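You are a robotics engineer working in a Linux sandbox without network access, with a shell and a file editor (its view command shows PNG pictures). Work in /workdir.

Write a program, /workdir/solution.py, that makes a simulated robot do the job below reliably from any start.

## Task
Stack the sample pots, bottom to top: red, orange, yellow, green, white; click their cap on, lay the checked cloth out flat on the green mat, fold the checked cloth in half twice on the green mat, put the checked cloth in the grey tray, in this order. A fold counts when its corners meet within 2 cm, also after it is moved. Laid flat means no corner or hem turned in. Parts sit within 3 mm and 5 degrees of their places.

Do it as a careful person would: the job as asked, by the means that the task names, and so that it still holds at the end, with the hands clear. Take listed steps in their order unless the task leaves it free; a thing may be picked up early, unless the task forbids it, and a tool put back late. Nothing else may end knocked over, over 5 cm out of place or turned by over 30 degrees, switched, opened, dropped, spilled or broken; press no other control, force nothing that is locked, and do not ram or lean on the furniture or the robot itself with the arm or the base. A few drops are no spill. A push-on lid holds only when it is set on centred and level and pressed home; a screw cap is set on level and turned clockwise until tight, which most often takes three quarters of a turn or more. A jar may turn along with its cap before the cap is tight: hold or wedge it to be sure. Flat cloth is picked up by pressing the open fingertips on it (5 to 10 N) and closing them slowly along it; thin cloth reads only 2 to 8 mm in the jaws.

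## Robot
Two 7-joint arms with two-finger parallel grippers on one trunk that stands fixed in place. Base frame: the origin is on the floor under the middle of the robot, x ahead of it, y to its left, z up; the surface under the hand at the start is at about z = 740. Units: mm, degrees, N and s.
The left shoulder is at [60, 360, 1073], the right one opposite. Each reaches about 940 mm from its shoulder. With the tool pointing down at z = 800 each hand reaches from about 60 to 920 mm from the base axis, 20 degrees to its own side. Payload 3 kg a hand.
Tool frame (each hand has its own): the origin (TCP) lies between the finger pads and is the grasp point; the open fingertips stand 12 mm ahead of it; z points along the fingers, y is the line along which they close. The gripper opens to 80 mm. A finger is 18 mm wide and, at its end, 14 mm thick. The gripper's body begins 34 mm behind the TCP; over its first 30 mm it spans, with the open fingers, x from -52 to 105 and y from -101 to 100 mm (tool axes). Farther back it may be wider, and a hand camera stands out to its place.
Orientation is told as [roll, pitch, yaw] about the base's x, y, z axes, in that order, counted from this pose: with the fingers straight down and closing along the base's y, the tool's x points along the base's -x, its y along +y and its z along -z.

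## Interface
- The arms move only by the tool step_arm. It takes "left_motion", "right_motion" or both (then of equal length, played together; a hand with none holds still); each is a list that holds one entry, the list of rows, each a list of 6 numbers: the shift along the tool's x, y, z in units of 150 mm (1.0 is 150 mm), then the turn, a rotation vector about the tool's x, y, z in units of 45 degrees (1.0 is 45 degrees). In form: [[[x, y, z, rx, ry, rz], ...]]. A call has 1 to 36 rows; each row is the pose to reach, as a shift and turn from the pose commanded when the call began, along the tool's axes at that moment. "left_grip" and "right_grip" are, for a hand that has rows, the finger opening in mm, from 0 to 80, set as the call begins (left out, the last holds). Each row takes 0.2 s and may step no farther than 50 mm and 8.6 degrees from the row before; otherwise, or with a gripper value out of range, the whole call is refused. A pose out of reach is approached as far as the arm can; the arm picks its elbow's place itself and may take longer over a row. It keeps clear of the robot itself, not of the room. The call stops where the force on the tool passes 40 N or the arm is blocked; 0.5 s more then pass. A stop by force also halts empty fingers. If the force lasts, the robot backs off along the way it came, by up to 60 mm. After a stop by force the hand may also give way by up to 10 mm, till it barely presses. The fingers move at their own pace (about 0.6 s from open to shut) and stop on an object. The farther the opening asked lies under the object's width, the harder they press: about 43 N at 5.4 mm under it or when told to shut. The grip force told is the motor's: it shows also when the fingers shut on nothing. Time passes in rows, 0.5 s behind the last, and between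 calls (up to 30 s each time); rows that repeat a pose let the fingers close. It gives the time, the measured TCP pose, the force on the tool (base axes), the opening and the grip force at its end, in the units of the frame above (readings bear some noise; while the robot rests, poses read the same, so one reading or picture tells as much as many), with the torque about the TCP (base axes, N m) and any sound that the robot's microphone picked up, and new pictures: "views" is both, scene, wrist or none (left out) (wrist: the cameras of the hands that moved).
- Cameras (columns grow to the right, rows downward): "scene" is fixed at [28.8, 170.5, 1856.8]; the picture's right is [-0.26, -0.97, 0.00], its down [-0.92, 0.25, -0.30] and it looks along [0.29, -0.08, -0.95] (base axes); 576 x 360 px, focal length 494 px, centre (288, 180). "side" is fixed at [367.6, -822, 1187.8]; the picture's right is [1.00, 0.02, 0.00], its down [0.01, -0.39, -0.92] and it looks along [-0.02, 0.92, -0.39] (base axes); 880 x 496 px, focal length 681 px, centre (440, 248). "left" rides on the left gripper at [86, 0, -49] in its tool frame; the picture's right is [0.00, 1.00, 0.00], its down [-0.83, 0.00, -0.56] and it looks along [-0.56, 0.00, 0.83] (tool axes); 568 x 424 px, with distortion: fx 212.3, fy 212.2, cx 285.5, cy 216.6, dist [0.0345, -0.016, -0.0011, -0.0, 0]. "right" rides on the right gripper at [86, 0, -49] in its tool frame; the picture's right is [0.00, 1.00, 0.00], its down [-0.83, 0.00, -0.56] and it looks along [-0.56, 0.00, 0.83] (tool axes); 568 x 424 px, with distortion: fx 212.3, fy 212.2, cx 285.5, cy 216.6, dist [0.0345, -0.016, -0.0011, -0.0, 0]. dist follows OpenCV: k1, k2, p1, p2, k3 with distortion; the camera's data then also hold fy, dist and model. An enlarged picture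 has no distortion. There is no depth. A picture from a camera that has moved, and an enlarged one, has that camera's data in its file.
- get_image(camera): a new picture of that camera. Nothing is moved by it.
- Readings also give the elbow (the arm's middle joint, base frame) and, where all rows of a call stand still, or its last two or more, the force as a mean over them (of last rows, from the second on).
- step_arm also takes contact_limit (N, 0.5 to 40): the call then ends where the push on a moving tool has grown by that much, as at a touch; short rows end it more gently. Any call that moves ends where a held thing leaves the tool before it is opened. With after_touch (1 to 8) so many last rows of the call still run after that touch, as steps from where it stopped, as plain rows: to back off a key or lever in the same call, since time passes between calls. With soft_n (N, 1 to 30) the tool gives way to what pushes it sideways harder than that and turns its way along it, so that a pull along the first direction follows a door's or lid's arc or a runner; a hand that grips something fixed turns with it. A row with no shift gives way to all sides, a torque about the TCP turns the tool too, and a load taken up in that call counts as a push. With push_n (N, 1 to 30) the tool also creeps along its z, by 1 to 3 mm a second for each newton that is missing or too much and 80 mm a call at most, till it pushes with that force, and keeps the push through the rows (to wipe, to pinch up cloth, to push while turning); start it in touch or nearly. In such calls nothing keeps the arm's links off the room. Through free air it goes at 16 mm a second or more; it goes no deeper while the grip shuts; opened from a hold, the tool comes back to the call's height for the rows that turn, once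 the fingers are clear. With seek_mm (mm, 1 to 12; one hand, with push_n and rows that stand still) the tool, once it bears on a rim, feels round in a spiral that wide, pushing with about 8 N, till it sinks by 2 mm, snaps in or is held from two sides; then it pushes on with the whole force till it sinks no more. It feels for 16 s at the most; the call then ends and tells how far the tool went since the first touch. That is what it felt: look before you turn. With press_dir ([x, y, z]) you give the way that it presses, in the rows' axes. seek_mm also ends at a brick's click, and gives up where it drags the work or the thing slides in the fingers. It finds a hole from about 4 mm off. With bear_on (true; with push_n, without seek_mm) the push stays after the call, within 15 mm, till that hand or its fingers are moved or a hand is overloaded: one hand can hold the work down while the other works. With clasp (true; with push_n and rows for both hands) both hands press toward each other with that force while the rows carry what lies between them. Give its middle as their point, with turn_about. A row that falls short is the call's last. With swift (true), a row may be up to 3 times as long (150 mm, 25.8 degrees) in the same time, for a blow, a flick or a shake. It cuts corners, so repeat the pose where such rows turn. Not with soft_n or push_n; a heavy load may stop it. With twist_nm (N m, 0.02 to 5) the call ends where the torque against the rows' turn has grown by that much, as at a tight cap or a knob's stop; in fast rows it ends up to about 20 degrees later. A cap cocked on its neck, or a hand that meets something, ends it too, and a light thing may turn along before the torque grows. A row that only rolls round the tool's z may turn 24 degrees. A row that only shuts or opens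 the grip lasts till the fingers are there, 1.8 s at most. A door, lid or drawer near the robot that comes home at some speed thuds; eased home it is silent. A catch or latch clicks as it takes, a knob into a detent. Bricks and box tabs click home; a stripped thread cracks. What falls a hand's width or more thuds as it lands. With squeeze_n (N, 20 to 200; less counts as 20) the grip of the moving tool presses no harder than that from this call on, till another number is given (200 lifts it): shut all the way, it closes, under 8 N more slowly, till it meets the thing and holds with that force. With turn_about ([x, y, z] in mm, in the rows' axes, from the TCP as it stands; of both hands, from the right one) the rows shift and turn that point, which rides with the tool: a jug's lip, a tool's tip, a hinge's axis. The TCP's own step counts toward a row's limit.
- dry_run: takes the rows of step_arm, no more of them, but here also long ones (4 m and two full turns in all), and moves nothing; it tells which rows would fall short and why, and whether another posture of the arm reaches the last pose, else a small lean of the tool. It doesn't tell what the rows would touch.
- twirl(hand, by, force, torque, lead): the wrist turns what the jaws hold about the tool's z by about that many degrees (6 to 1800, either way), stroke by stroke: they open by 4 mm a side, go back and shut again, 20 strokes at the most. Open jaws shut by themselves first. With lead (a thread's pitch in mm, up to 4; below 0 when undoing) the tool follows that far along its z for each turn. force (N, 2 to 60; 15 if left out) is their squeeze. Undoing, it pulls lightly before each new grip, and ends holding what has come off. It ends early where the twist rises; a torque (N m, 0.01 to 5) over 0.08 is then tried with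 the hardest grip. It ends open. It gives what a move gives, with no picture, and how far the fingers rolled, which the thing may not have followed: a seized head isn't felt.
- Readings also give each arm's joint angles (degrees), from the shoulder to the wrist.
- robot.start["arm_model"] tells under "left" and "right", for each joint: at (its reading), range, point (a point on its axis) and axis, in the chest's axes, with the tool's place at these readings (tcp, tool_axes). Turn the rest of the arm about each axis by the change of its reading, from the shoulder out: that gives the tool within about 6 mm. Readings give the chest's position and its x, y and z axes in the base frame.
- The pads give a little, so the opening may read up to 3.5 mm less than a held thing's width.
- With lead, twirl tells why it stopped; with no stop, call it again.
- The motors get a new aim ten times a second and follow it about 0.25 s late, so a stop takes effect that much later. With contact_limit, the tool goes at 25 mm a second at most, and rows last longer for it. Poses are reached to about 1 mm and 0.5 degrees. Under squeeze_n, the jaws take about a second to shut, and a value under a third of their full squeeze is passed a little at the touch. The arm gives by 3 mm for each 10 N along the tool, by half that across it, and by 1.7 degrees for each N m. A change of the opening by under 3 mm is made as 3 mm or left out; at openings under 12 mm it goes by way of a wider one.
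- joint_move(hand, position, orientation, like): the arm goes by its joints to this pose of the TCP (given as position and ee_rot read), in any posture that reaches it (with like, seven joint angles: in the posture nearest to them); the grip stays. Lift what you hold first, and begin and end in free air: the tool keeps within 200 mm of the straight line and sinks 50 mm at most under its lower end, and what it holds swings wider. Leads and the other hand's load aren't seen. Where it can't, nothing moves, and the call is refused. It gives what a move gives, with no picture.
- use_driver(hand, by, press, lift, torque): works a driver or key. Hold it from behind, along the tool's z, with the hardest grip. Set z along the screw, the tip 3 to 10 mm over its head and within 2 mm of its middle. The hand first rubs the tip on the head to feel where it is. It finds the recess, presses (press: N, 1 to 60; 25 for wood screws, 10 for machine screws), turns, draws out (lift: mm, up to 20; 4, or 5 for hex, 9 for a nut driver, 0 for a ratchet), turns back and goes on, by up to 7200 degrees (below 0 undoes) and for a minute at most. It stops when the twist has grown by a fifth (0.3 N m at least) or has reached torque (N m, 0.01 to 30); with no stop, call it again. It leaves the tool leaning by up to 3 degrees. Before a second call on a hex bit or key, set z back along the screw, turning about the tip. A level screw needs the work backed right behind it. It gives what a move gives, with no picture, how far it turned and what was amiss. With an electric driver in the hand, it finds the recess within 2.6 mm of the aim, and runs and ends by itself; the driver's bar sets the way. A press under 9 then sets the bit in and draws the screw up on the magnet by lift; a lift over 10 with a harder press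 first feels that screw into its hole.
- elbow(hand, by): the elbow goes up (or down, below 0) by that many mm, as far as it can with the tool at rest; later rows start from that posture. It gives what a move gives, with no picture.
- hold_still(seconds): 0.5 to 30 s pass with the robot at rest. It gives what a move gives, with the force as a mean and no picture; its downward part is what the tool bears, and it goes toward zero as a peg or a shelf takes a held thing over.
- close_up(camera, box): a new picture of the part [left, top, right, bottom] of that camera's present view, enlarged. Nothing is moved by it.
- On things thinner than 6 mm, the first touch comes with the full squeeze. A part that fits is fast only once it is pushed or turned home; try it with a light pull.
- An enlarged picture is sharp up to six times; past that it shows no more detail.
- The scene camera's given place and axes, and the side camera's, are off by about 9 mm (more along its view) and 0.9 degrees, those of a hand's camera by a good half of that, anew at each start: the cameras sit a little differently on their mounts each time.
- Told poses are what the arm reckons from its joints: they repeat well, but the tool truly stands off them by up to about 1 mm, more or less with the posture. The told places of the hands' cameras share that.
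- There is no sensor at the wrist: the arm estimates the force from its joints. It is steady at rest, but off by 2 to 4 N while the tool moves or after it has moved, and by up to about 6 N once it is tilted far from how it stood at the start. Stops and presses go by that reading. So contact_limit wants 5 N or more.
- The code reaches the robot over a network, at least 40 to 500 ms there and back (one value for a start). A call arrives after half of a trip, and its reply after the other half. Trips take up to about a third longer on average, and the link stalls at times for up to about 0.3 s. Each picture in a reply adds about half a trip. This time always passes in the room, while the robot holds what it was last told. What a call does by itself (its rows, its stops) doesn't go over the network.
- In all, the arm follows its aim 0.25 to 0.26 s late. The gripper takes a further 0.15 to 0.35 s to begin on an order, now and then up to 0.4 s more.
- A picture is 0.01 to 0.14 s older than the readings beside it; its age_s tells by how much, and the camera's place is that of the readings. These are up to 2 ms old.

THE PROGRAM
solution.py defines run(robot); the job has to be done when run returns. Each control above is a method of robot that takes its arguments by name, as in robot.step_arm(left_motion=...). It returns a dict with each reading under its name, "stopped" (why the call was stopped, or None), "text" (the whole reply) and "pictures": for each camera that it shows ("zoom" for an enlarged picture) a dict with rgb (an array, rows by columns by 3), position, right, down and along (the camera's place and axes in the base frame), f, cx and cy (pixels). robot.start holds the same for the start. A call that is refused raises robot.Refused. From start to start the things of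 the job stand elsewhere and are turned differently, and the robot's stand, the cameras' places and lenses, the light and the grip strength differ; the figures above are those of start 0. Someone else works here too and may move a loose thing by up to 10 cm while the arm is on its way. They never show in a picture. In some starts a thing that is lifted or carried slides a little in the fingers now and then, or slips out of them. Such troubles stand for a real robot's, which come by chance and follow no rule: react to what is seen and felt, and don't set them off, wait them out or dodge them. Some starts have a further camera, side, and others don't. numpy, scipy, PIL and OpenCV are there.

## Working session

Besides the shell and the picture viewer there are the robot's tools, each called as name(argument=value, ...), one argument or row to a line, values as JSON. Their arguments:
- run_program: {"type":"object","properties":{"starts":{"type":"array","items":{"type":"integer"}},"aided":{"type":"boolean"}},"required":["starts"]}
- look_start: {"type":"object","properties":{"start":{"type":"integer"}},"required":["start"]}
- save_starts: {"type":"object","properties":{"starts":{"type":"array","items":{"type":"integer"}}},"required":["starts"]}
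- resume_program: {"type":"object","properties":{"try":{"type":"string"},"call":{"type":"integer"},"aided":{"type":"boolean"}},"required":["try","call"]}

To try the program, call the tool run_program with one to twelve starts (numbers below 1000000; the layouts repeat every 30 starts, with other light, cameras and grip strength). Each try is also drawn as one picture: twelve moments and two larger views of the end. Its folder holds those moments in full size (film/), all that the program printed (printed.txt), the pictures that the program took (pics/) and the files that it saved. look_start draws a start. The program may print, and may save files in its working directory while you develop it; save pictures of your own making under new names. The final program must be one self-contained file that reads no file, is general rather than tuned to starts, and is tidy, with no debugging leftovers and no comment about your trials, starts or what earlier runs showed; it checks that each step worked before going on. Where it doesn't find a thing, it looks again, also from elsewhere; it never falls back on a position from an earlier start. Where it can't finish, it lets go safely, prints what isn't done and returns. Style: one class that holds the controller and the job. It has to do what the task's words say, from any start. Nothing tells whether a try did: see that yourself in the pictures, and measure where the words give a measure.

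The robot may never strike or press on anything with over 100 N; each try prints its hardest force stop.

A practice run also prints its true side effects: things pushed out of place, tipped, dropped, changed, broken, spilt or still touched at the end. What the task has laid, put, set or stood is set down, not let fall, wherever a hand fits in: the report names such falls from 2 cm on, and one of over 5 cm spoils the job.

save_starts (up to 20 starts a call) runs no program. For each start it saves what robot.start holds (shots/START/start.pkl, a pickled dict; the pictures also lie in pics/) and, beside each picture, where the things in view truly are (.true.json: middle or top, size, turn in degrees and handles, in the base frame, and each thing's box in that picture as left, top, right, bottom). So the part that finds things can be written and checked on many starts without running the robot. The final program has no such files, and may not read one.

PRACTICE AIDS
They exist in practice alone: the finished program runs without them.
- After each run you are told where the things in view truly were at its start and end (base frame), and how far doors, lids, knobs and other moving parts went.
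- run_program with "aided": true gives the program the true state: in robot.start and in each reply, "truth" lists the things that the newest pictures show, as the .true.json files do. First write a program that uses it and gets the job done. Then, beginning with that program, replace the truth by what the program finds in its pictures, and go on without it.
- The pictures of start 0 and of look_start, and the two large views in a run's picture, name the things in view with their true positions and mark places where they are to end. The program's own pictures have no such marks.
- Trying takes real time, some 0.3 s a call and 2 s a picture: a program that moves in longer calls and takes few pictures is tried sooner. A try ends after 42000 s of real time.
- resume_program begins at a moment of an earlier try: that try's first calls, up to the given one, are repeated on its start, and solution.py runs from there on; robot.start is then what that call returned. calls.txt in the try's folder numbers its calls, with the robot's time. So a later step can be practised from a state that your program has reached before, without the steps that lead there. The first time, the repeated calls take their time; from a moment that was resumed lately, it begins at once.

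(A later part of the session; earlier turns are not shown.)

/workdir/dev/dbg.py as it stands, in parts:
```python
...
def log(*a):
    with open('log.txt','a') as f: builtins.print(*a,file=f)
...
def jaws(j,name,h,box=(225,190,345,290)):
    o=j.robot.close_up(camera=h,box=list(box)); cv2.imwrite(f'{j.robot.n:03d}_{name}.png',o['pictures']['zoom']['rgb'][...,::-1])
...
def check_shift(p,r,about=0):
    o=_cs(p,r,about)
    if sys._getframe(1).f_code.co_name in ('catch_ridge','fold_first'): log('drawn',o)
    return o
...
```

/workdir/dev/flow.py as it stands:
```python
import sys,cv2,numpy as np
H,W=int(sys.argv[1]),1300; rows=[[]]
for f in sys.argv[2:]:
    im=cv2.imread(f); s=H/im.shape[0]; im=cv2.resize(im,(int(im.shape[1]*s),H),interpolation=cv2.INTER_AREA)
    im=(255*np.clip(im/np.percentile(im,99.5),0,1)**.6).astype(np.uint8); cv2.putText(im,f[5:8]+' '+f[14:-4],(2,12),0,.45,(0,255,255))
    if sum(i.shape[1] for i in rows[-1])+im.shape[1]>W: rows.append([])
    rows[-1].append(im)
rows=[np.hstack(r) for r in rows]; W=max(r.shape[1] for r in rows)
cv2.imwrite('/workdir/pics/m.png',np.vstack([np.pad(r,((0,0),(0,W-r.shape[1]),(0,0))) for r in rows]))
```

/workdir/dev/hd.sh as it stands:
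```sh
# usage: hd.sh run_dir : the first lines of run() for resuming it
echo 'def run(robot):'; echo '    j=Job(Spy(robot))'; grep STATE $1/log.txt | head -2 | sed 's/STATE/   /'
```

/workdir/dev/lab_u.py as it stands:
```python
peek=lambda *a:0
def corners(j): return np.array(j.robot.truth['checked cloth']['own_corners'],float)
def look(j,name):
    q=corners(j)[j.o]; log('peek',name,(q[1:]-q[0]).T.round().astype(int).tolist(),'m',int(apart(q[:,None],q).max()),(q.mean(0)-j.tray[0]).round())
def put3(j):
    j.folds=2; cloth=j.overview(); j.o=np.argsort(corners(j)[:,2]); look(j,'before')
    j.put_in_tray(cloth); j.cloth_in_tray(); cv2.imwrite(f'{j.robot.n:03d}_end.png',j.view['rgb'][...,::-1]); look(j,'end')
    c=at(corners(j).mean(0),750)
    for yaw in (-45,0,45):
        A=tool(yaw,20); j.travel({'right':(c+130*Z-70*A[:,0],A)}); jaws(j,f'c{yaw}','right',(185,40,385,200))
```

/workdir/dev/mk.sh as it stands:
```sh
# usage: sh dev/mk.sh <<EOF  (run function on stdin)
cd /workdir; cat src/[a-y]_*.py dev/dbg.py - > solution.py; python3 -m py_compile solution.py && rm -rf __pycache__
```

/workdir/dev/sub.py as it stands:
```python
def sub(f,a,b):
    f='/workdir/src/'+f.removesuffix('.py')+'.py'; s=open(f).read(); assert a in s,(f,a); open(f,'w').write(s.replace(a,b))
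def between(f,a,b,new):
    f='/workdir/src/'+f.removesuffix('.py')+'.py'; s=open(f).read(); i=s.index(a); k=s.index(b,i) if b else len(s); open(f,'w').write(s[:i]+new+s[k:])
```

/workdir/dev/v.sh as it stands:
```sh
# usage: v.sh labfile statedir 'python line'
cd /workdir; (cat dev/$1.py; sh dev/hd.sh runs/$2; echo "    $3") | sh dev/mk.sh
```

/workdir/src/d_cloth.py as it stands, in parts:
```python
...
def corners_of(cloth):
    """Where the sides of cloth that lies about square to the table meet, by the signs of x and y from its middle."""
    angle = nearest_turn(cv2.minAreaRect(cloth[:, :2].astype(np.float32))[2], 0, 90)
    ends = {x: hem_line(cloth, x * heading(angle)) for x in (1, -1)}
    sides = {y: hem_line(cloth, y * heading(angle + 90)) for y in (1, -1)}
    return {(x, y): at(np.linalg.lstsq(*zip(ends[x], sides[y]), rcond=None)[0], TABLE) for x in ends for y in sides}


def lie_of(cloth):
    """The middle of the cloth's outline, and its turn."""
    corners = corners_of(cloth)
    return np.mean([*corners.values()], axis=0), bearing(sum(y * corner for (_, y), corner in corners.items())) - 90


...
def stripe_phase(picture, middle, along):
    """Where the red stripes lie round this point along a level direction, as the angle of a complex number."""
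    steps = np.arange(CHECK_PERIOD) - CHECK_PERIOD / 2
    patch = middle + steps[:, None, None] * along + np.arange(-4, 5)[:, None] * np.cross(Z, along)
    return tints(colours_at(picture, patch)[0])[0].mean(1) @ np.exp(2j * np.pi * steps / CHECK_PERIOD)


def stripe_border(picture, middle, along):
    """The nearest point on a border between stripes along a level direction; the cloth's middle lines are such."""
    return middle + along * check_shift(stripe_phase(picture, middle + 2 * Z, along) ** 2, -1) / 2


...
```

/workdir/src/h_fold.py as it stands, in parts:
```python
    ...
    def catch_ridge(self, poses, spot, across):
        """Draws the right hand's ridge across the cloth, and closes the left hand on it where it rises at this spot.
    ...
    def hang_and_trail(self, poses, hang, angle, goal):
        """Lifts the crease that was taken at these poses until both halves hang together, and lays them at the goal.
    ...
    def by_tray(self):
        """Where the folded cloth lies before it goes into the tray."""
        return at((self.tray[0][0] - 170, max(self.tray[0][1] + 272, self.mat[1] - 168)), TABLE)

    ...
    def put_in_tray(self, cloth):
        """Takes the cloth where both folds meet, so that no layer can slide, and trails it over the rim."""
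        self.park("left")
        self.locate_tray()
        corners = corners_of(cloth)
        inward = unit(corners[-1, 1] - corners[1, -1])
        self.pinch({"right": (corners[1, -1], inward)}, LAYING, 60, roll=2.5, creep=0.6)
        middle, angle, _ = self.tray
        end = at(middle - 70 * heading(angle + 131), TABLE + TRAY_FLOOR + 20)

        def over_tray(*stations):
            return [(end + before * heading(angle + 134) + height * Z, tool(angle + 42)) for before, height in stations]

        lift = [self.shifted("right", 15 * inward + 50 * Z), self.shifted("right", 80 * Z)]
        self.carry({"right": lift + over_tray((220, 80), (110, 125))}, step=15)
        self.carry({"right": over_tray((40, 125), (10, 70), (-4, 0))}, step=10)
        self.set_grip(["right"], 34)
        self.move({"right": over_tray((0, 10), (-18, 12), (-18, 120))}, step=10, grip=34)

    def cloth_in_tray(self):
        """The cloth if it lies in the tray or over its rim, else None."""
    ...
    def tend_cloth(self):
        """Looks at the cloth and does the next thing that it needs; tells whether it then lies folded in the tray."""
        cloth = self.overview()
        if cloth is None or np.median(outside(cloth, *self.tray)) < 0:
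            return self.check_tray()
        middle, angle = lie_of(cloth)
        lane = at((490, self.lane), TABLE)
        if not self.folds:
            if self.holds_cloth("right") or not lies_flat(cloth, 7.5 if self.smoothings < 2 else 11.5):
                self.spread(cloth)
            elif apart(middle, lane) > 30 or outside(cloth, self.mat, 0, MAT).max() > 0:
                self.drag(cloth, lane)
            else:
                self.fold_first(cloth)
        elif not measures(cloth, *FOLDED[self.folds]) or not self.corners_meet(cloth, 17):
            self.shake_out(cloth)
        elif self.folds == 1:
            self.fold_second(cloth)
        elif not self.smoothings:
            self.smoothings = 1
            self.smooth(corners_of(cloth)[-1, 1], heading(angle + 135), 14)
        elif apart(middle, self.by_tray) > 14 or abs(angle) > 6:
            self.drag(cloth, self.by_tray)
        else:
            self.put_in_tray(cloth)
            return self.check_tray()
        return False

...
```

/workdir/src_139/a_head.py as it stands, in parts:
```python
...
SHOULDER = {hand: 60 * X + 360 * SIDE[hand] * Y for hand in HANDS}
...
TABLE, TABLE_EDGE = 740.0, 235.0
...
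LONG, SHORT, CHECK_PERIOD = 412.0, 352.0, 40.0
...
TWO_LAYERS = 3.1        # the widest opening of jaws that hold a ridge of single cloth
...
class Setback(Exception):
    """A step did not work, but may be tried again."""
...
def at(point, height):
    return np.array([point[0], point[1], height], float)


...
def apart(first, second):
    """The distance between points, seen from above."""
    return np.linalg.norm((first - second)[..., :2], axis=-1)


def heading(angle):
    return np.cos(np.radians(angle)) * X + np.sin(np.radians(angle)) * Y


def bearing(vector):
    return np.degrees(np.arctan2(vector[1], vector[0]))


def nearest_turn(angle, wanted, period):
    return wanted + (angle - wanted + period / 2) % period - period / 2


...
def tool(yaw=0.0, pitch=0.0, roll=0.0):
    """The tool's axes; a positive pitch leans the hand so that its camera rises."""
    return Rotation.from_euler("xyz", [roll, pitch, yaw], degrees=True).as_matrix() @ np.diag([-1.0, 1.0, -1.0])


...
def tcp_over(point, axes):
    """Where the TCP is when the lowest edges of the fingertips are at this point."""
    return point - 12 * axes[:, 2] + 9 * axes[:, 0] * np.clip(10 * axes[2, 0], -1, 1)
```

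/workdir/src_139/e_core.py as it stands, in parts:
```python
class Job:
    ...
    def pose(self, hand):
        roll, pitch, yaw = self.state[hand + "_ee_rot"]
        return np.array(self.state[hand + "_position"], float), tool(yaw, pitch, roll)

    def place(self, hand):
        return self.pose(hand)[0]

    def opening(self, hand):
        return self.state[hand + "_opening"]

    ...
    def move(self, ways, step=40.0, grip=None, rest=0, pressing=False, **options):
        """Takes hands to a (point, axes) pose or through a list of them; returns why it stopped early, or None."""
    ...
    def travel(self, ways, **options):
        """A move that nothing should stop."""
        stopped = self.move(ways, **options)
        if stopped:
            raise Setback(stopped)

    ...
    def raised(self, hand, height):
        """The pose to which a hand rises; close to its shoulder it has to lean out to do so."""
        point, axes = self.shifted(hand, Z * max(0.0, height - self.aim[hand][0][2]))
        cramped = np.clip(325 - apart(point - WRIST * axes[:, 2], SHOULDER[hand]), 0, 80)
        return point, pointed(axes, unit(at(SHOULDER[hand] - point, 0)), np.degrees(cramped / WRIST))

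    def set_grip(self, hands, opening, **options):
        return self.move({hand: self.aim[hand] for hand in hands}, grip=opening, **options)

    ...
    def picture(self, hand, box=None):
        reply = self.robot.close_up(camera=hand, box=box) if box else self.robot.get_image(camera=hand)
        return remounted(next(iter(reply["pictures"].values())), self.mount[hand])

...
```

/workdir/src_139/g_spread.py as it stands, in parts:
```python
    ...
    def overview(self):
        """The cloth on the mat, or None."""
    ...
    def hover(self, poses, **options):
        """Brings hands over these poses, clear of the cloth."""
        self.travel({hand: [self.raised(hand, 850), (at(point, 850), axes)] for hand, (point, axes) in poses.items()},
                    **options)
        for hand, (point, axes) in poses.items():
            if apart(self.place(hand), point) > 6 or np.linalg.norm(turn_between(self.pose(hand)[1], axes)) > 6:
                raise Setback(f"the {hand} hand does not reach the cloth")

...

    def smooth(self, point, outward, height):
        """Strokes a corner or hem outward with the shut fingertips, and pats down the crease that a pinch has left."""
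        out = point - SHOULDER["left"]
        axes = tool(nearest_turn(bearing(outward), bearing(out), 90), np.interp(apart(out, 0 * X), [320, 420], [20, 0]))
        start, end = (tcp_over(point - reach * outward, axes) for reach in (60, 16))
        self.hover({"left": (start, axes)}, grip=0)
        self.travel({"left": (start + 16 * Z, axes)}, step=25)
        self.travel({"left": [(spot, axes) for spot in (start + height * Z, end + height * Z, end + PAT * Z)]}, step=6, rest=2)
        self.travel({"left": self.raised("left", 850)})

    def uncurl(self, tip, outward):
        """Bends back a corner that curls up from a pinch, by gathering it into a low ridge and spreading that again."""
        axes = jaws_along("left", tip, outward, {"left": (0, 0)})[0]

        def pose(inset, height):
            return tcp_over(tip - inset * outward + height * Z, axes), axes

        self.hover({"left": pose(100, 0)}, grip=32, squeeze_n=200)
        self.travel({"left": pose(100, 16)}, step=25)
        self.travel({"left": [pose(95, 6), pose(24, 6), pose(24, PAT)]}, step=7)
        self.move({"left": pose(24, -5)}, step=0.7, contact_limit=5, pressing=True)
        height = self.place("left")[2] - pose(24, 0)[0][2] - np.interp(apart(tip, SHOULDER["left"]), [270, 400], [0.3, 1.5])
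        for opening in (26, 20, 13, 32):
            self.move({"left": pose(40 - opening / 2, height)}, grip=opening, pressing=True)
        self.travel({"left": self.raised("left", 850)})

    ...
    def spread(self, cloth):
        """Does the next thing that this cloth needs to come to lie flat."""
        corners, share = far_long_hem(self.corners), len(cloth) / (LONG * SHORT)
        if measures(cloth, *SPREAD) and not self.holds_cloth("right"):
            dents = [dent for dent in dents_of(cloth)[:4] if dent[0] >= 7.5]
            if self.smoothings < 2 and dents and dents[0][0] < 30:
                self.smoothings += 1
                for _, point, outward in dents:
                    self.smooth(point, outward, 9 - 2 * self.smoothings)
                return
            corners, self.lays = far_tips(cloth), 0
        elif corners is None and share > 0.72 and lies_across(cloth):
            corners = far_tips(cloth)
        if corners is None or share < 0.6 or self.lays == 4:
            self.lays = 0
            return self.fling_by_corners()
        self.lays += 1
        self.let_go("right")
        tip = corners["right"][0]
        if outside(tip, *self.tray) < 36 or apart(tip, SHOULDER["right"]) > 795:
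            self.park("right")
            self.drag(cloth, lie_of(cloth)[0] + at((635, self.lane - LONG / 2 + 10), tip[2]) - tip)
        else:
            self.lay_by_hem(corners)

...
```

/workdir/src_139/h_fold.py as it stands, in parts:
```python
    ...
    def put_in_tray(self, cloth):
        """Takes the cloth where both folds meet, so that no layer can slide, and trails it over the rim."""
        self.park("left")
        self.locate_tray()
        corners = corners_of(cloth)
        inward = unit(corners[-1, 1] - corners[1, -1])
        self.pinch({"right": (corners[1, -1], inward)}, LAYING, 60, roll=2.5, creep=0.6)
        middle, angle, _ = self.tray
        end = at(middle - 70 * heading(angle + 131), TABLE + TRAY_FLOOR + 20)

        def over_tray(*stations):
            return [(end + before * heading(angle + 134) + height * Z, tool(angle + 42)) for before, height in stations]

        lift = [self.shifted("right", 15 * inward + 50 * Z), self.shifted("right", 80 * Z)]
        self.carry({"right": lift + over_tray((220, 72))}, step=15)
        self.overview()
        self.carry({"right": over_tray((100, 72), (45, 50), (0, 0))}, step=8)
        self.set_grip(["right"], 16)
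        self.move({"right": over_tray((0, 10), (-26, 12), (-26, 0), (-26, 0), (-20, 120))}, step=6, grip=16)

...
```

View /workdir/pics/m.png

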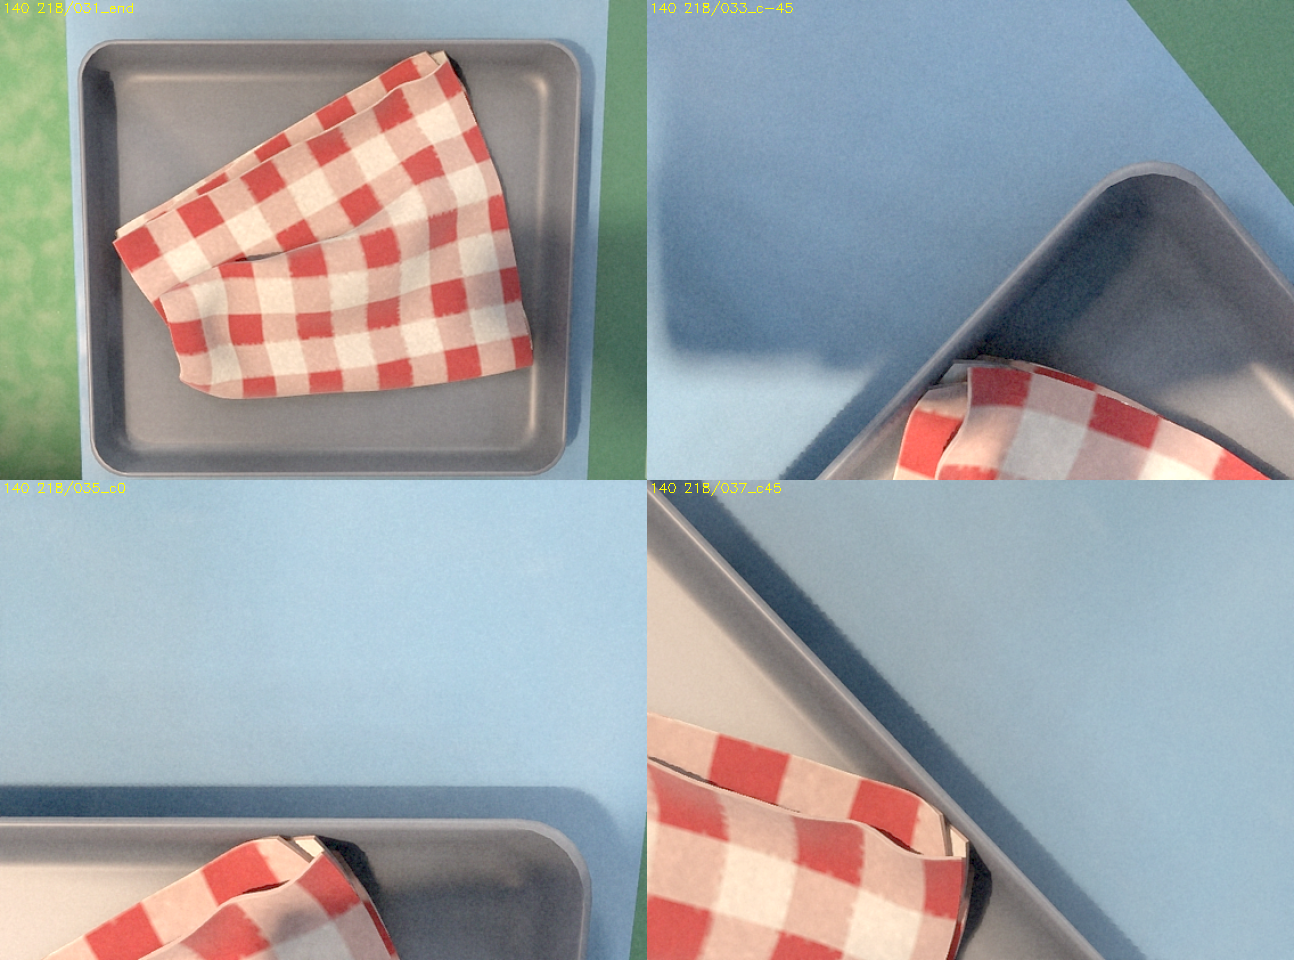

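```bash
cd /workdir && python3 - <<'EOF'
exec(open('dev/sub.py').read())
sub('h_fold','over_tray((220, 80), (110, 125))','over_tray((220, 72))')
sub('h_fold','over_tray((40, 125), (10, 70), (-4, 0))}, step=10','over_tray((100, 72), (45, 50), (0, 0))}, step=8')
between('g_spread','    def smooth(','    def uncurl','''    def smooth(self, hand, point, outward, height, length=60):
        """Strokes a corner or hem outward with the shut fingertips, and pats down the crease that a pinch has left."""
        out = point - SHOULDER[hand]
        axes = tool(nearest_turn(bearing(outward), bearing(out), 90), np.interp(apart(out, 0 * X), [320, 420], [20, 0]))
        start, end = (tcp_over(point - reach * outward, axes) for reach in (length, 16))
        self.hover({hand: (start, axes)}, grip=0)
        self.travel({hand: (start + 20 * Z, axes)}, step=25)
        self.travel({hand: [(spot, axes) for spot in (start + height * Z, end + height * Z, end + PAT * Z)]}, step=6, rest=2)
        self.travel({hand: self.raised(hand, 850)})

''')
sub('g_spread','self.smooth(point,','self.smooth("left", point,')
sub('h_fold','self.smooth(corners_of','self.smooth("left", corners_of')
EOF
cat >> dev/lab_u.py <<'EOF'
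def see(j,name):
    c=j.cloth_in_tray(); cv2.imwrite(f'{j.robot.n:03d}_{name}.png',j.view['rgb'][...,::-1]); look(j,name); return c
def put4(j,hs=(12,9.5,7)):
    global PAT
    j.folds=2; cloth=j.overview(); j.o=np.argsort(corners(j)[:,2]); look(j,'before')
    j.put_in_tray(cloth); c=see(j,'end')
    for h in hs:
        PAT=h
        j.smooth('right',corners_of(c)[-1,1]+4*Z,heading(lie_of(c)[1]+130),h,120); c=see(j,f's{h}')
EOF
sh dev/v.sh lab_u 121_start218 'put4(j)'
```

```text
(no output)
```

resume_program(
  try="121_start218",
  call=319,
  aided=true,
)

```text
start 218: the program ran to its end; ended at 645 s after 53 calls; force stops 0; side effects: none; picture: runs/141_start218/film.png
truly, at the start (base frame, mm): red sample pot middle [397.0, 17.0, 760.0], turned -23.0 degrees; orange sample pot middle [322.0, -185.0, 760.0], turned -80.0 degrees; yellow sample pot middle [404.0, -174.0, 760.0], turned 61.0 degrees; green sample pot middle [391.0, -77.0, 760.0], turned -114.0 degrees; white sample pot middle [302.0, 39.0, 760.0], turned -103.0 degrees; black pot cap middle [299.0, -55.0, 748.0], turned -153.0 degrees; checked cloth middle [486.0, 278.0, 764.0], its own corners [[459.0, 250.0, 741.0], [525.0, 181.0, 741.0], [432.0, 258.0, 772.0], [423.0, 429.0, 741.0]], 17% lying open; green mat top [498.0, 345.0, 740.0], turned -90.0 degrees; grey tray top [573.0, -95.0, 744.0], turned -90.0 degrees; grey tray middle [573.0, -95.0, 755.0], turned -90.0 degrees
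truly, at the end (base frame, mm): red sample pot middle [752.0, -167.0, 760.0], turned -73.0 degrees; orange sample pot middle [752.0, -168.0, 794.0], turned -130.0 degrees; yellow sample pot middle [752.0, -168.0, 828.0], turned 11.0 degrees; green sample pot middle [752.0, -168.0, 862.0], turned -164.0 degrees; white sample pot middle [752.0, -168.0, 896.0], turned -151.0 degrees; black pot cap middle [752.0, -168.0, 919.0], turned 141.0 degrees; checked cloth middle [439.0, -2.0, 751.0], its own corners [[363.0, 93.0, 772.0], [360.0, 88.0, 777.0], [369.0, 90.0, 783.0], [364.0, 95.0, 762.0]], 23% lying open; green mat top [498.0, 345.0, 740.0], turned -90.0 degrees; grey tray top [476.0, -27.0, 744.0], turned -89.0 degrees; grey tray middle [476.0, -27.0, 755.0], turned -89.0 degrees; yellow t-shirt middle [391.0, 795.0, 770.0], its own corners (two of the hem, then the upper outer ends) [[314.0, 816.0, 742.0], [380.0, 766.0, 744.0], [379.0, 709.0, 741.0], [336.0, 884.0, 741.0]], the middle of its top edge [490.0, 770.0, 749.0], 17% lying open
```

```bash
cd /workdir; d=$(ls -d runs/* | tail -1); grep -E "peek|intray|SETB|smooth<" $d/log.txt | cut -c1-160; python3 dev/flow.py 480 $d/0*.png
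```

```text
peek before [[-8, -9, -2], [0, -6, -3], [2, 3, 8]] m 10 [-255.  375.  -26.]
intray 0.213 [203 227 187 180] 0.778 [21, 11, 11] [[461, -3, 774], [459, -11, 776], [465, -13, 775], [462, 1, 766]] 0.25 top778 d[6, 8, 9, 10, 15, 16]
peek end [[-1, -3, 3], [-4, -12, -14], [8, 10, 9]] m 14 [-110.   87.    3.]
#33 599.3 smooth<put4 r[531.3 -73.7 777.2] [ 0.3  0.2 47.6] F0.5 o0.0 g0 j3=36 
#34 604.5 smooth<put4 r[455.2  -3.8 769.4] [ 0.2  0.2 47.6] F0.1 o0.0 g0 j3=36 
#35 605.7 smooth<put4 r[454.6  -4.4 851.1] [ 0.2  0.  47.6] F0.0 o0.0 g0 j3=46 
intray 0.211 [199 228 184 181] 0.783 [21, 10, 6] [[430, 28, 775], [427, 20, 778], [431, 21, 777], [431, 31, 767]] 0.24 top779 d[4, 7, 8, 9, 14, 16]
peek s12 [[-1, -4, 0], [-3, -11, -10], [8, 11, 10]] m 11 [-142.  119.    4.]
#40 615.6 smooth<put4 r[496.9 -45.4 776.8] [ 0.1  0.1 45.2] F0.9 o0.0 g26 j3=38 
#41 620.8 smooth<put4 r[423.1  27.8 767.2] [ 0.1  0.1 45.2] F1.1 o0.0 g26 j3=38 
#42 621.9 smooth<put4 r[422.6  27.5 851.1] [ 0.1  0.  45.2] F0.2 o0.0 g26 j3=49 
intray 0.203 [198 224 186 177] 0.764 [23, 7, 7] [[399, 61, 772], [396, 52, 777], [399, 55, 776], [399, 63, 762]] 0.24 top779 d[4, 7, 10, 10, 16, 18]
peek s9.5 [[0, -3, 0], [-2, -11, -8], [10, 15, 14]] m 11 [-173.  151.    2.]
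#48 635.6 smooth<put4 r[460.4 -17.2 775.3] [-0.2  0.2 42.6] F1.4 o0.0 g22 j3=9 
#49 641.0 smooth<put4 r[390.9  59.5 762.7] [-0.2  0.1 42.6] F1.4 o0.0 g22 j3=9 
#50 642.2 smooth<put4 r[390.4  59.8 849.7] [-0.2  0.1 42.6] F1.0 o0.0 g23 j3=13 
intray 0.204 [204 224 188 175] 0.76 [22, 10, 7] [[363, 93, 772], [360, 88, 777], [369, 90, 783], [364, 95, 762]] 0.23 top783 d[7, 10, 11, 12, 17, 22]
peek s7 [[-1, -4, 5], [-2, -7, -5], [10, 15, 21]] m 9 [-207.  185.    4.]
```

View /workdir/pics/m.png

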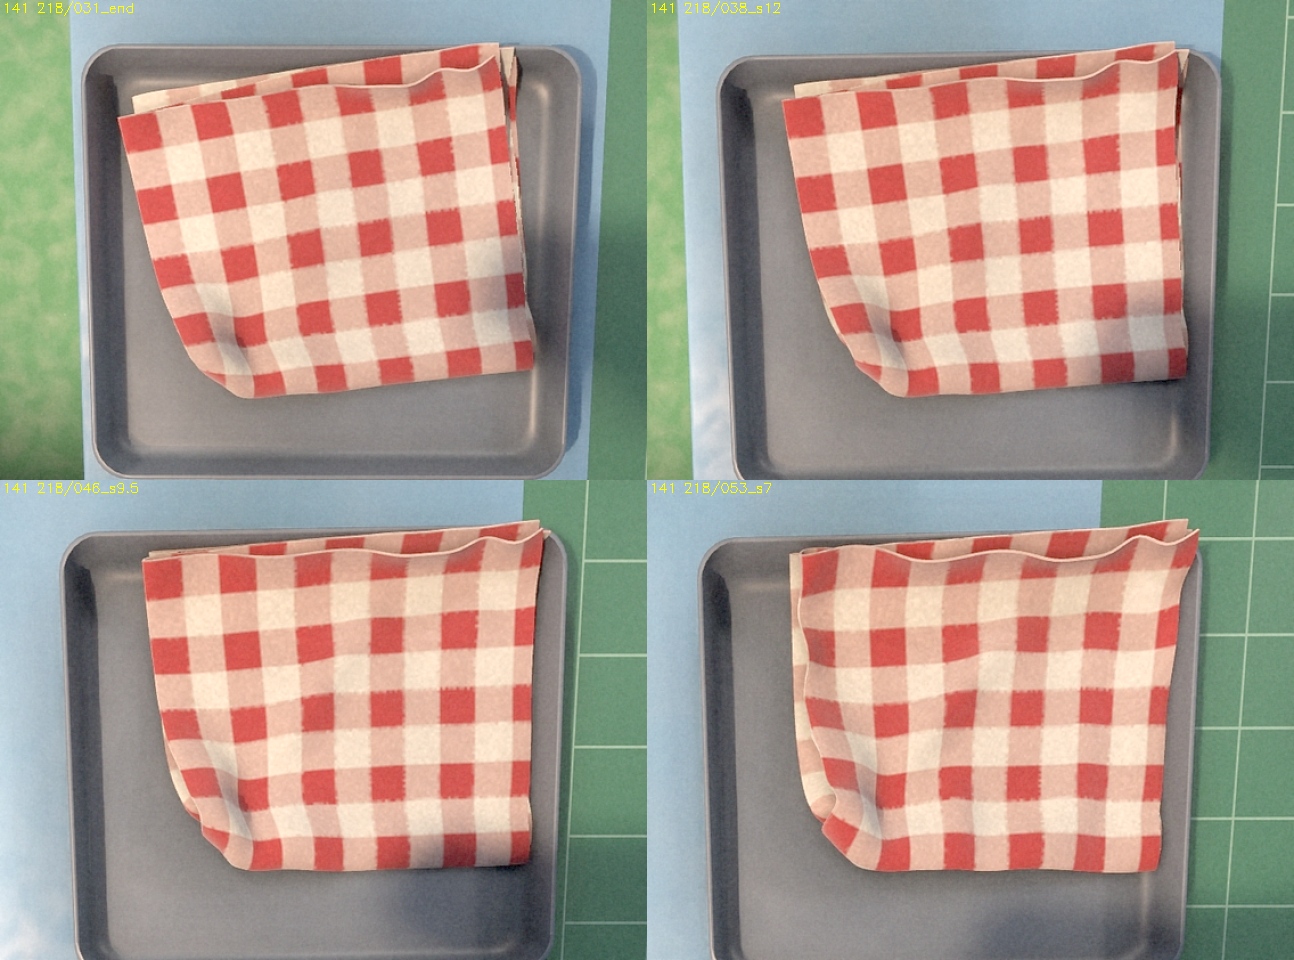

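```bash
cd /workdir && python3 - <<'EOF'
exec(open('dev/sub.py').read())
sub('h_fold','middle - 70 * heading(angle + 131)','middle - 96 * heading(angle + 134)')
sub('h_fold','before * heading(angle + 134) + height * Z, tool(angle + 42)','before * heading(angle + 129) + height * Z, tool(angle + 38)')
sub('h_fold','over_tray((0, 10), (-18, 12), (-18, 120))','over_tray((0, 16), (-14, 22), (-14, 120))')
EOF
sed -i "s/j.smooth('right',corners_of(c)\[-1,1\]+4\*Z/j.smooth('right',at(j.tray[0]+np.clip(corners_of(c)[-1,1]-j.tray[0],-92,107),744)/" dev/lab_u.py
sh dev/v.sh lab_u 121_start218 'put4(j,(11,8))'
```

```text
(no output)
```

resume_program(
  try="121_start218",
  call=319,
  aided=true,
)

```text
start 218: the program ran to its end; ended at 626 s after 45 calls; force stops 0; side effects: none; picture: runs/142_start218/film.png
truly, at the start (base frame, mm): red sample pot middle [397.0, 17.0, 760.0], turned -23.0 degrees; orange sample pot middle [322.0, -185.0, 760.0], turned -80.0 degrees; yellow sample pot middle [404.0, -174.0, 760.0], turned 61.0 degrees; green sample pot middle [391.0, -77.0, 760.0], turned -114.0 degrees; white sample pot middle [302.0, 39.0, 760.0], turned -103.0 degrees; black pot cap middle [299.0, -55.0, 748.0], turned -153.0 degrees; checked cloth middle [486.0, 278.0, 764.0], its own corners [[459.0, 250.0, 741.0], [525.0, 181.0, 741.0], [432.0, 258.0, 772.0], [423.0, 429.0, 741.0]], 17% lying open; green mat top [498.0, 345.0, 740.0], turned -90.0 degrees; grey tray top [573.0, -95.0, 744.0], turned -90.0 degrees; grey tray middle [573.0, -95.0, 755.0], turned -90.0 degrees
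truly, at the end (base frame, mm): red sample pot middle [752.0, -167.0, 760.0], turned -73.0 degrees; orange sample pot middle [752.0, -168.0, 794.0], turned -130.0 degrees; yellow sample pot middle [752.0, -168.0, 828.0], turned 11.0 degrees; green sample pot middle [752.0, -168.0, 862.0], turned -164.0 degrees; white sample pot middle [752.0, -168.0, 896.0], turned -151.0 degrees; black pot cap middle [752.0, -168.0, 919.0], turned 141.0 degrees; checked cloth middle [577.0, -99.0, 748.0], its own corners [[485.0, -3.0, 749.0], [484.0, -10.0, 749.0], [494.0, -7.0, 754.0], [492.0, 0.0, 745.0]], 25% lying open; green mat top [498.0, 345.0, 740.0], turned -90.0 degrees; grey tray top [573.0, -95.0, 744.0], turned -90.0 degrees; grey tray middle [573.0, -95.0, 755.0], turned -90.0 degrees; yellow t-shirt middle [391.0, 795.0, 770.0], its own corners (two of the hem, then the upper outer ends) [[314.0, 816.0, 742.0], [380.0, 766.0, 744.0], [379.0, 709.0, 741.0], [336.0, 884.0, 741.0]], the middle of its top edge [490.0, 770.0, 749.0], 17% lying open
```

```bash
cd /workdir; d=$(ls -d runs/* | tail -1); grep -E "peek|intray|SETB" $d/log.txt | cut -c1-160; python3 dev/flow.py 320 $d/0*.png
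```

```text
peek before [[-8, -9, -2], [0, -6, -3], [2, 3, 8]] m 10 [-255.  375.  -26.]
intray 0.216 [204 223 190 177] 0.794 [21, 13, 8] [[485, -3, 749], [484, -10, 749], [495, -9, 755], [492, 0, 745]] 0.25 top773 d[7, 8, 12, 13, 13, 13]
peek end [[-7, -8, 3], [-3, -10, -9], [4, 4, 10]] m 12 [-82.  90. -20.]
intray 0.215 [203 225 191 177] 0.792 [20, 13, 8] [[485, -3, 749], [484, -10, 749], [494, -8, 754], [492, 0, 745]] 0.25 top773 d[7, 8, 11, 11, 12, 13]
peek s11 [[-7, -8, 2], [-3, -10, -8], [4, 4, 9]] m 12 [-83.  90. -21.]
intray 0.216 [204 223 191 177] 0.794 [21, 13, 8] [[485, -3, 749], [484, -10, 749], [494, -7, 754], [492, 0, 745]] 0.25 top773 d[7, 8, 11, 11, 11, 13]
peek s8 [[-7, -8, 2], [-3, -10, -7], [4, 4, 9]] m 12 [-83.  91. -21.]
```

View /workdir/pics/m.png

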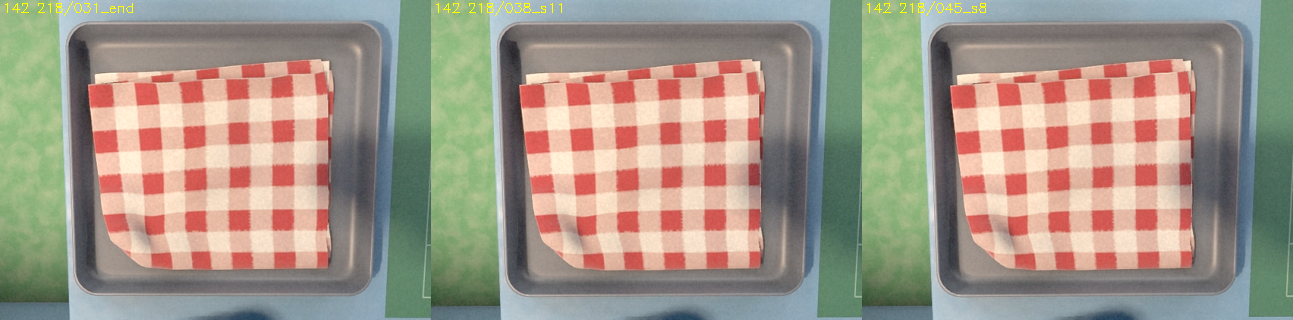

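```bash
cd /workdir && ls runs/121_start{221,196,197,218,213}/*_r.png runs/113_start{192,188}/*_r.png; for r in 121_start221:371 113_start188:299 121_start197:360 113_start192:419; do grep -E "^#${r#*:} " runs/${r%:*}/log.txt | cut -c1-100; done
cat > dev/lab_c.py <<'EOF'
peek=lambda *a:0
def corners(j): return np.array(j.robot.truth['checked cloth']['own_corners'],float)
def catch(j,steps,rise=lambda p:22+p/3,centre=False):
    """steps: (pull, opening, height)"""
    angle=j.state['right_ee_rot'][2]-90; across=heading(angle+90); along=np.cross(across,Z)
    spot=at(j.place('left'),TABLE)-61*across; A=tool(angle-90,-12)
    P={'left':(tcp_over(spot,A),A),'right':(j.place('right')-6*Z,j.pose('right')[1])}
    S=lambda h,s:(P[h][0]+s,P[h][1])
    j.travel({'left':S('left',60*Z)},grip=steps[0][1],squeeze_n=200); pic=j.picture('left')
    snap=stripe_border(pic,spot+3*Z,along)-spot-3*Z; log('peek snap',snap@along); P['left']=S('left',snap)
    c=corners(j); side=np.sign((c-spot)@along); o=np.lexsort((c[:,2],side))
    def tell(n):
        jaws(j,n,'left',(205,240,365,375)); d=abs((corners(j)[o]-j.place('left'))@along); log('peek',n,d.round().astype(int),j.opening('left'),j.state['left_gripper_force'])
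    j.travel({'left':S('left',steps[0][2]*Z)}); tell('start')
    for p,op,h in steps:
        sh=-p*across
        j.move({'left':S('left',sh+h*Z),'right':S('right',sh+rise(p)*Z)},step=6,left_grip=float(op),rest=3*(op==0)); tell(f'p{p}o{op}h{h}')
EOF
cat > dev/c.sh <<'EOF'
cd /workdir; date; d=$(ls -d runs/* | tail -1); grep -E "peek|SETB" $d/log.txt | cut -c6-100; python3 dev/flow.py ${1:-180} $d/0*.png
EOF
```

```text
runs/113_start188/302_r.png
runs/113_start188/575_r.png
runs/113_start192/420_r.png
runs/121_start196/412_r.png
runs/121_start197/361_r.png
runs/121_start213/410_r.png
runs/121_start218/282_r.png
runs/121_start218/641_r.png
runs/121_start221/372_r.png
#371 651.6 regrip<take_crease r[523.  260.2 758.9] [ -0.2  -6.7 112.9] F-0.3 o3.9 g24 j3=31 
#299 633.9 take_crease<fold_second r[518.8 209.9 758.2] [ -0.1  -7.  113.1] F-0.2 o3.5 g32 j3=34 
#360 703.0 regrip<take_crease r[523.  181.4 758.4] [ -0.2  -6.9 111.2] F-1.6 o3.4 g34 j3=35 
#419 766.0 take_crease<fold_second r[527.1 183.7 759. ] [  0.1  -7.1 116.2] F0.4 o8.8 g30 j3=36 
```

```bash
cd /workdir && sh dev/v.sh lab_c 121_start221 'catch(j,[(10,44,14),(20,44,14),(30,44,14),(38,37,14),(46,31,14),(54,25,14),(62,19,14),(70,13,13),(74,13,8),(74,0,8)])'
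```

```text
(no output)
```

resume_program(
  try="121_start221",
  call=371,
  aided=true,
)

```text
start 221: the program ran to its end; ended at 669 s after 24 calls; force stops 0; side effects: checked cloth is still touched; picture: runs/143_start221/film.png
truly, at the start (base frame, mm): red sample pot middle [389.0, 85.0, 760.0], turned 9.0 degrees; orange sample pot middle [332.0, -126.0, 760.0], turned 19.0 degrees; yellow sample pot middle [414.0, -115.0, 760.0], turned 77.0 degrees; green sample pot middle [395.0, -20.0, 760.0], turned -93.0 degrees; white sample pot middle [311.0, 87.0, 760.0], turned -88.0 degrees; black pot cap middle [297.0, 5.0, 748.0], turned 179.0 degrees; checked cloth middle [515.0, 342.0, 766.0], its own corners [[478.0, 311.0, 741.0], [527.0, 232.0, 744.0], [480.0, 369.0, 741.0], [504.0, 519.0, 741.0]], 18% lying open; green mat top [498.0, 395.0, 740.0], turned -90.0 degrees; grey tray top [573.0, -45.0, 744.0], turned -90.0 degrees; grey tray middle [573.0, -45.0, 755.0], turned -90.0 degrees; yellow t-shirt middle [391.0, 845.0, 770.0], its own corners (two of the hem, then the upper outer ends) [[314.0, 866.0, 742.0], [380.0, 816.0, 744.0], [379.0, 759.0, 741.0], [336.0, 934.0, 741.0]], the middle of its top edge [490.0, 820.0, 749.0], 17% lying open
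truly, at the end (base frame, mm): red sample pot middle [753.0, -116.0, 760.0], turned -41.0 degrees; orange sample pot middle [753.0, -116.0, 794.0], turned -31.0 degrees; yellow sample pot middle [753.0, -115.0, 828.0], turned 27.0 degrees; green sample pot middle [753.0, -115.0, 862.0], turned -143.0 degrees; white sample pot middle [752.0, -115.0, 896.0], turned -153.0 degrees; black pot cap middle [752.0, -115.0, 919.0], turned 129.0 degrees; checked cloth middle [516.0, 276.0, 749.0], its own corners [[342.0, 310.0, 742.0], [610.0, 421.0, 741.0], [607.0, 423.0, 754.0], [356.0, 307.0, 743.0]], 42% lying open; green mat top [498.0, 395.0, 740.0], turned -90.0 degrees; grey tray top [573.0, -45.0, 744.0], turned -90.0 degrees; grey tray middle [573.0, -45.0, 755.0], turned -90.0 degrees
```

```bash
sh /workdir/dev/c.sh 220
```

```text
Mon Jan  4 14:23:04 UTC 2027
snap -2.3088387390363208
start [178 169 176 176] 44.4 0.0
p10o44h14 [174 165 173 171] 44.4 0.0
p20o44h14 [172 163 170 169] 44.4 0.0
p30o44h14 [168 159 166 165] 44.4 0.1
p38o37h14 [164 154 162 160] 37.5 0.1
p46o31h14 [159 148 156 154] 21.3 0.0
p54o25h14 [155 145 151 150] 25.5 0.0
p62o19h14 [150 140 147 145] 17.4 0.1
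p70o13h13 [147 137 144 142] 12.6 0.0
p74o13h8 [148 137 145 143] 12.6 0.0
p74o0h8 [145 133 145 143] 4.5 37.8
```

View /workdir/pics/m.png

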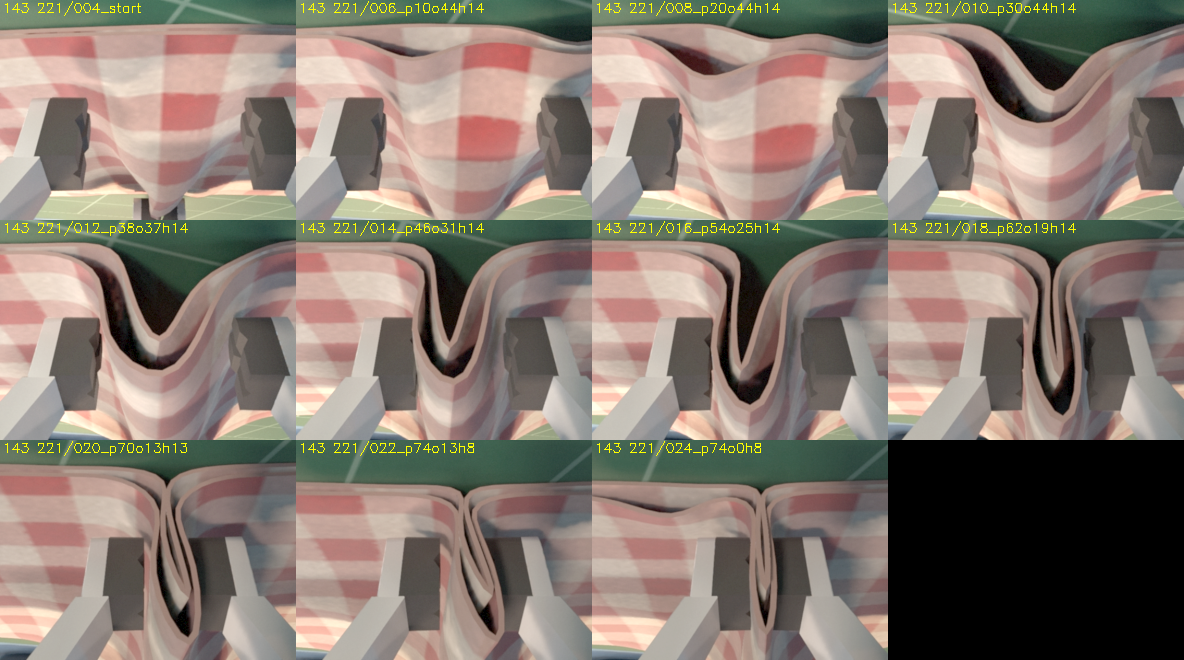

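```bash
cd /workdir && python3 - <<'EOF'
exec(open('dev/sub.py').read())
between('h_fold','    def catch_ridge','    def hang_and_trail','''    def catch_ridge(self, poses, spot, across):
        """Draws the right hand's ridge across the cloth, and closes the left hand on it where it rises at this spot.

        Pressing there would gather the upper layer alone; the lower one follows it into the jaws only while the cloth
        slides over the mat. Returns how far the cloth was drawn.
        """
        def shifted(hand, shift):
            return poses[hand][0] + shift, poses[hand][1]

        def flanks(picture, middle):
            return np.array([stripe_phase(picture, middle + 62 * way + 5 * Z, -way) for way in (along, -along)])

        along = np.cross(across, Z)
        flat, drawn_in, pull = flanks(self.view, spot), np.zeros(2), 0
        self.travel({"left": [shifted("left", 60 * Z), shifted("left", 14 * Z)]}, grip=44, squeeze_n=200)
        for opening in 7 * [44.0] + [37.0, 31.0, 25.0, 19.0, 13.0]:
            if opening < 44 or drawn_in.sum() < 20:
                pull += 8.5
                ridge = np.clip(np.diff(drawn_in) / 2, -8, 8) * along - pull * across
                self.travel({"left": shifted("left", ridge + 14 * Z),
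                             "right": shifted("right", (22 + pull / 3) * Z - pull * across)}, step=6, left_grip=opening)
                drawn_in = check_shift(flanks(self.picture("left"), spot - pull * across), flat, drawn_in)
        self.travel({"left": self.shifted("left", -4 * Z)})
        self.set_grip(["left"], 0, rest=3)
        if self.opening("left") < TWO_LAYERS:
            raise Setback("the ridge did not reach the left hand")
        return -pull * across

''')
EOF
cat >> dev/lab_c.py <<'EOF'
def onward(j):
    angle=j.state['right_ee_rot'][2]-90; across=heading(angle+90); along=np.cross(across,Z)
    spot=at(j.place('left'),TABLE)-61*across; A=tool(angle-90,-12)
    j.travel({'left':(tcp_over(spot,A)+70*Z,A)}); j.view=j.picture('left'); spot=stripe_border(j.view,spot,along)
    P={'left':(tcp_over(spot,A),A),'right':(j.place('right')-6*Z,j.pose('right')[1])}
    shift=j.catch_ridge(P,spot,across); j.folds=1
    j.hang_and_trail({h:(p+shift,a) for h,(p,a) in P.items()},SHORT/2-20,angle,at((490,max(j.by_tray[1],150)),TABLE))
    j.corners_meet=lambda *a:True
    for _ in range(5):
        if j.tend_cloth() or not j.folds: break
    cv2.imwrite(f'{j.robot.n:03d}_end.png',j.view['rgb'][...,::-1])
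EOF
sed -i "/'trail',apart/d" dev/dbg.py
sh dev/v.sh lab_c 121_start221 'onward(j)'
```

```text
(no output)
```

resume_program(
  try="121_start221",
  call=371,
  aided=true,
)

```text
start 221: the program ran to its end; ended at 771 s after 80 calls; force stops 0; side effects: none; picture: runs/144_start221/film.png
truly, at the start (base frame, mm): red sample pot middle [389.0, 85.0, 760.0], turned 9.0 degrees; orange sample pot middle [332.0, -126.0, 760.0], turned 19.0 degrees; yellow sample pot middle [414.0, -115.0, 760.0], turned 77.0 degrees; green sample pot middle [395.0, -20.0, 760.0], turned -93.0 degrees; white sample pot middle [311.0, 87.0, 760.0], turned -88.0 degrees; black pot cap middle [297.0, 5.0, 748.0], turned 179.0 degrees; checked cloth middle [515.0, 342.0, 766.0], its own corners [[478.0, 311.0, 741.0], [527.0, 232.0, 744.0], [480.0, 369.0, 741.0], [504.0, 519.0, 741.0]], 18% lying open; green mat top [498.0, 395.0, 740.0], turned -90.0 degrees; grey tray top [573.0, -45.0, 744.0], turned -90.0 degrees; grey tray middle [573.0, -45.0, 755.0], turned -90.0 degrees; yellow t-shirt middle [391.0, 845.0, 770.0], its own corners (two of the hem, then the upper outer ends) [[314.0, 866.0, 742.0], [380.0, 816.0, 744.0], [379.0, 759.0, 741.0], [336.0, 934.0, 741.0]], the middle of its top edge [490.0, 820.0, 749.0], 17% lying open
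truly, at the end (base frame, mm): red sample pot middle [753.0, -116.0, 760.0], turned -41.0 degrees; orange sample pot middle [753.0, -116.0, 794.0], turned -31.0 degrees; yellow sample pot middle [753.0, -115.0, 828.0], turned 27.0 degrees; green sample pot middle [753.0, -115.0, 862.0], turned -143.0 degrees; white sample pot middle [752.0, -115.0, 896.0], turned -153.0 degrees; black pot cap middle [752.0, -115.0, 919.0], turned 129.0 degrees; checked cloth middle [582.0, -47.0, 748.0], its own corners [[493.0, 46.0, 751.0], [497.0, 52.0, 753.0], [505.0, 61.0, 745.0], [510.0, 44.0, 752.0]], 26% lying open; green mat top [498.0, 395.0, 740.0], turned -90.0 degrees; grey tray top [573.0, -45.0, 744.0], turned -90.0 degrees; grey tray middle [573.0, -45.0, 755.0], turned -90.0 degrees; yellow t-shirt middle [391.0, 845.0, 770.0], its own corners (two of the hem, then the upper outer ends) [[314.0, 866.0, 742.0], [380.0, 816.0, 744.0], [379.0, 759.0, 741.0], [336.0, 934.0, 741.0]], the middle of its top edge [490.0, 820.0, 749.0], 17% lying open
```

```bash
sh /workdir/dev/c.sh 300; cd /workdir; d=$(ls -d runs/* | tail -1); grep -E "^(drawn|cloth|intray|jaws|DO|REDO)" $d/log.txt | cut -c1-170
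```

```text
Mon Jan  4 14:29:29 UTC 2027
drawn [5.8 4. ]
drawn [9.1 5.6]
drawn [11.7  8.8]
drawn [16.1 14.3]
drawn [21.6 22. ]
drawn [24.7 25.6]
drawn [29.5 30.1]
drawn [33.2 34.3]
jaws 4.5 3.9
cloth 0.275 [211 215 189 188] 0.99 [9, 6, 3] [[340, 343, 751], [346, 344, 749], [354, 350, 741], [358, 340, 749]] 0.26 top757 d[6, 12, 12, 13, 18, 18]
DO smooth
cloth 0.275 [211 215 188 189] 0.991 [9, 6, 3] [[339, 343, 748], [345, 345, 747], [354, 350, 741], [358, 341, 748]] 0.26 top757 d[6, 11, 12, 13, 17, 19]
DO drag
cloth 0.276 [210 215 188 188] 0.995 [9, 6, 3] [[312, 329, 748], [318, 331, 748], [326, 336, 741], [330, 328, 748]] 0.26 top757 d[6, 11, 11, 12, 17, 18]
DO put_in_tray
cloth 0.4 [265 286 215 232] 0.937 [42, 19, 17] [[493, 46, 751], [497, 52, 753], [505, 61, 745], [510, 44, 752]] 0.26 top770 d[7, 14, 15, 17, 19, 20]
intray 0.199 [208 227 183 184] 0.72 [14, 11, 10] [[493, 46, 751], [497, 52, 753], [505, 61, 745], [510, 44, 752]] 0.26 top770 d[7, 14, 15, 17, 19, 20]
DONE 770.6
```

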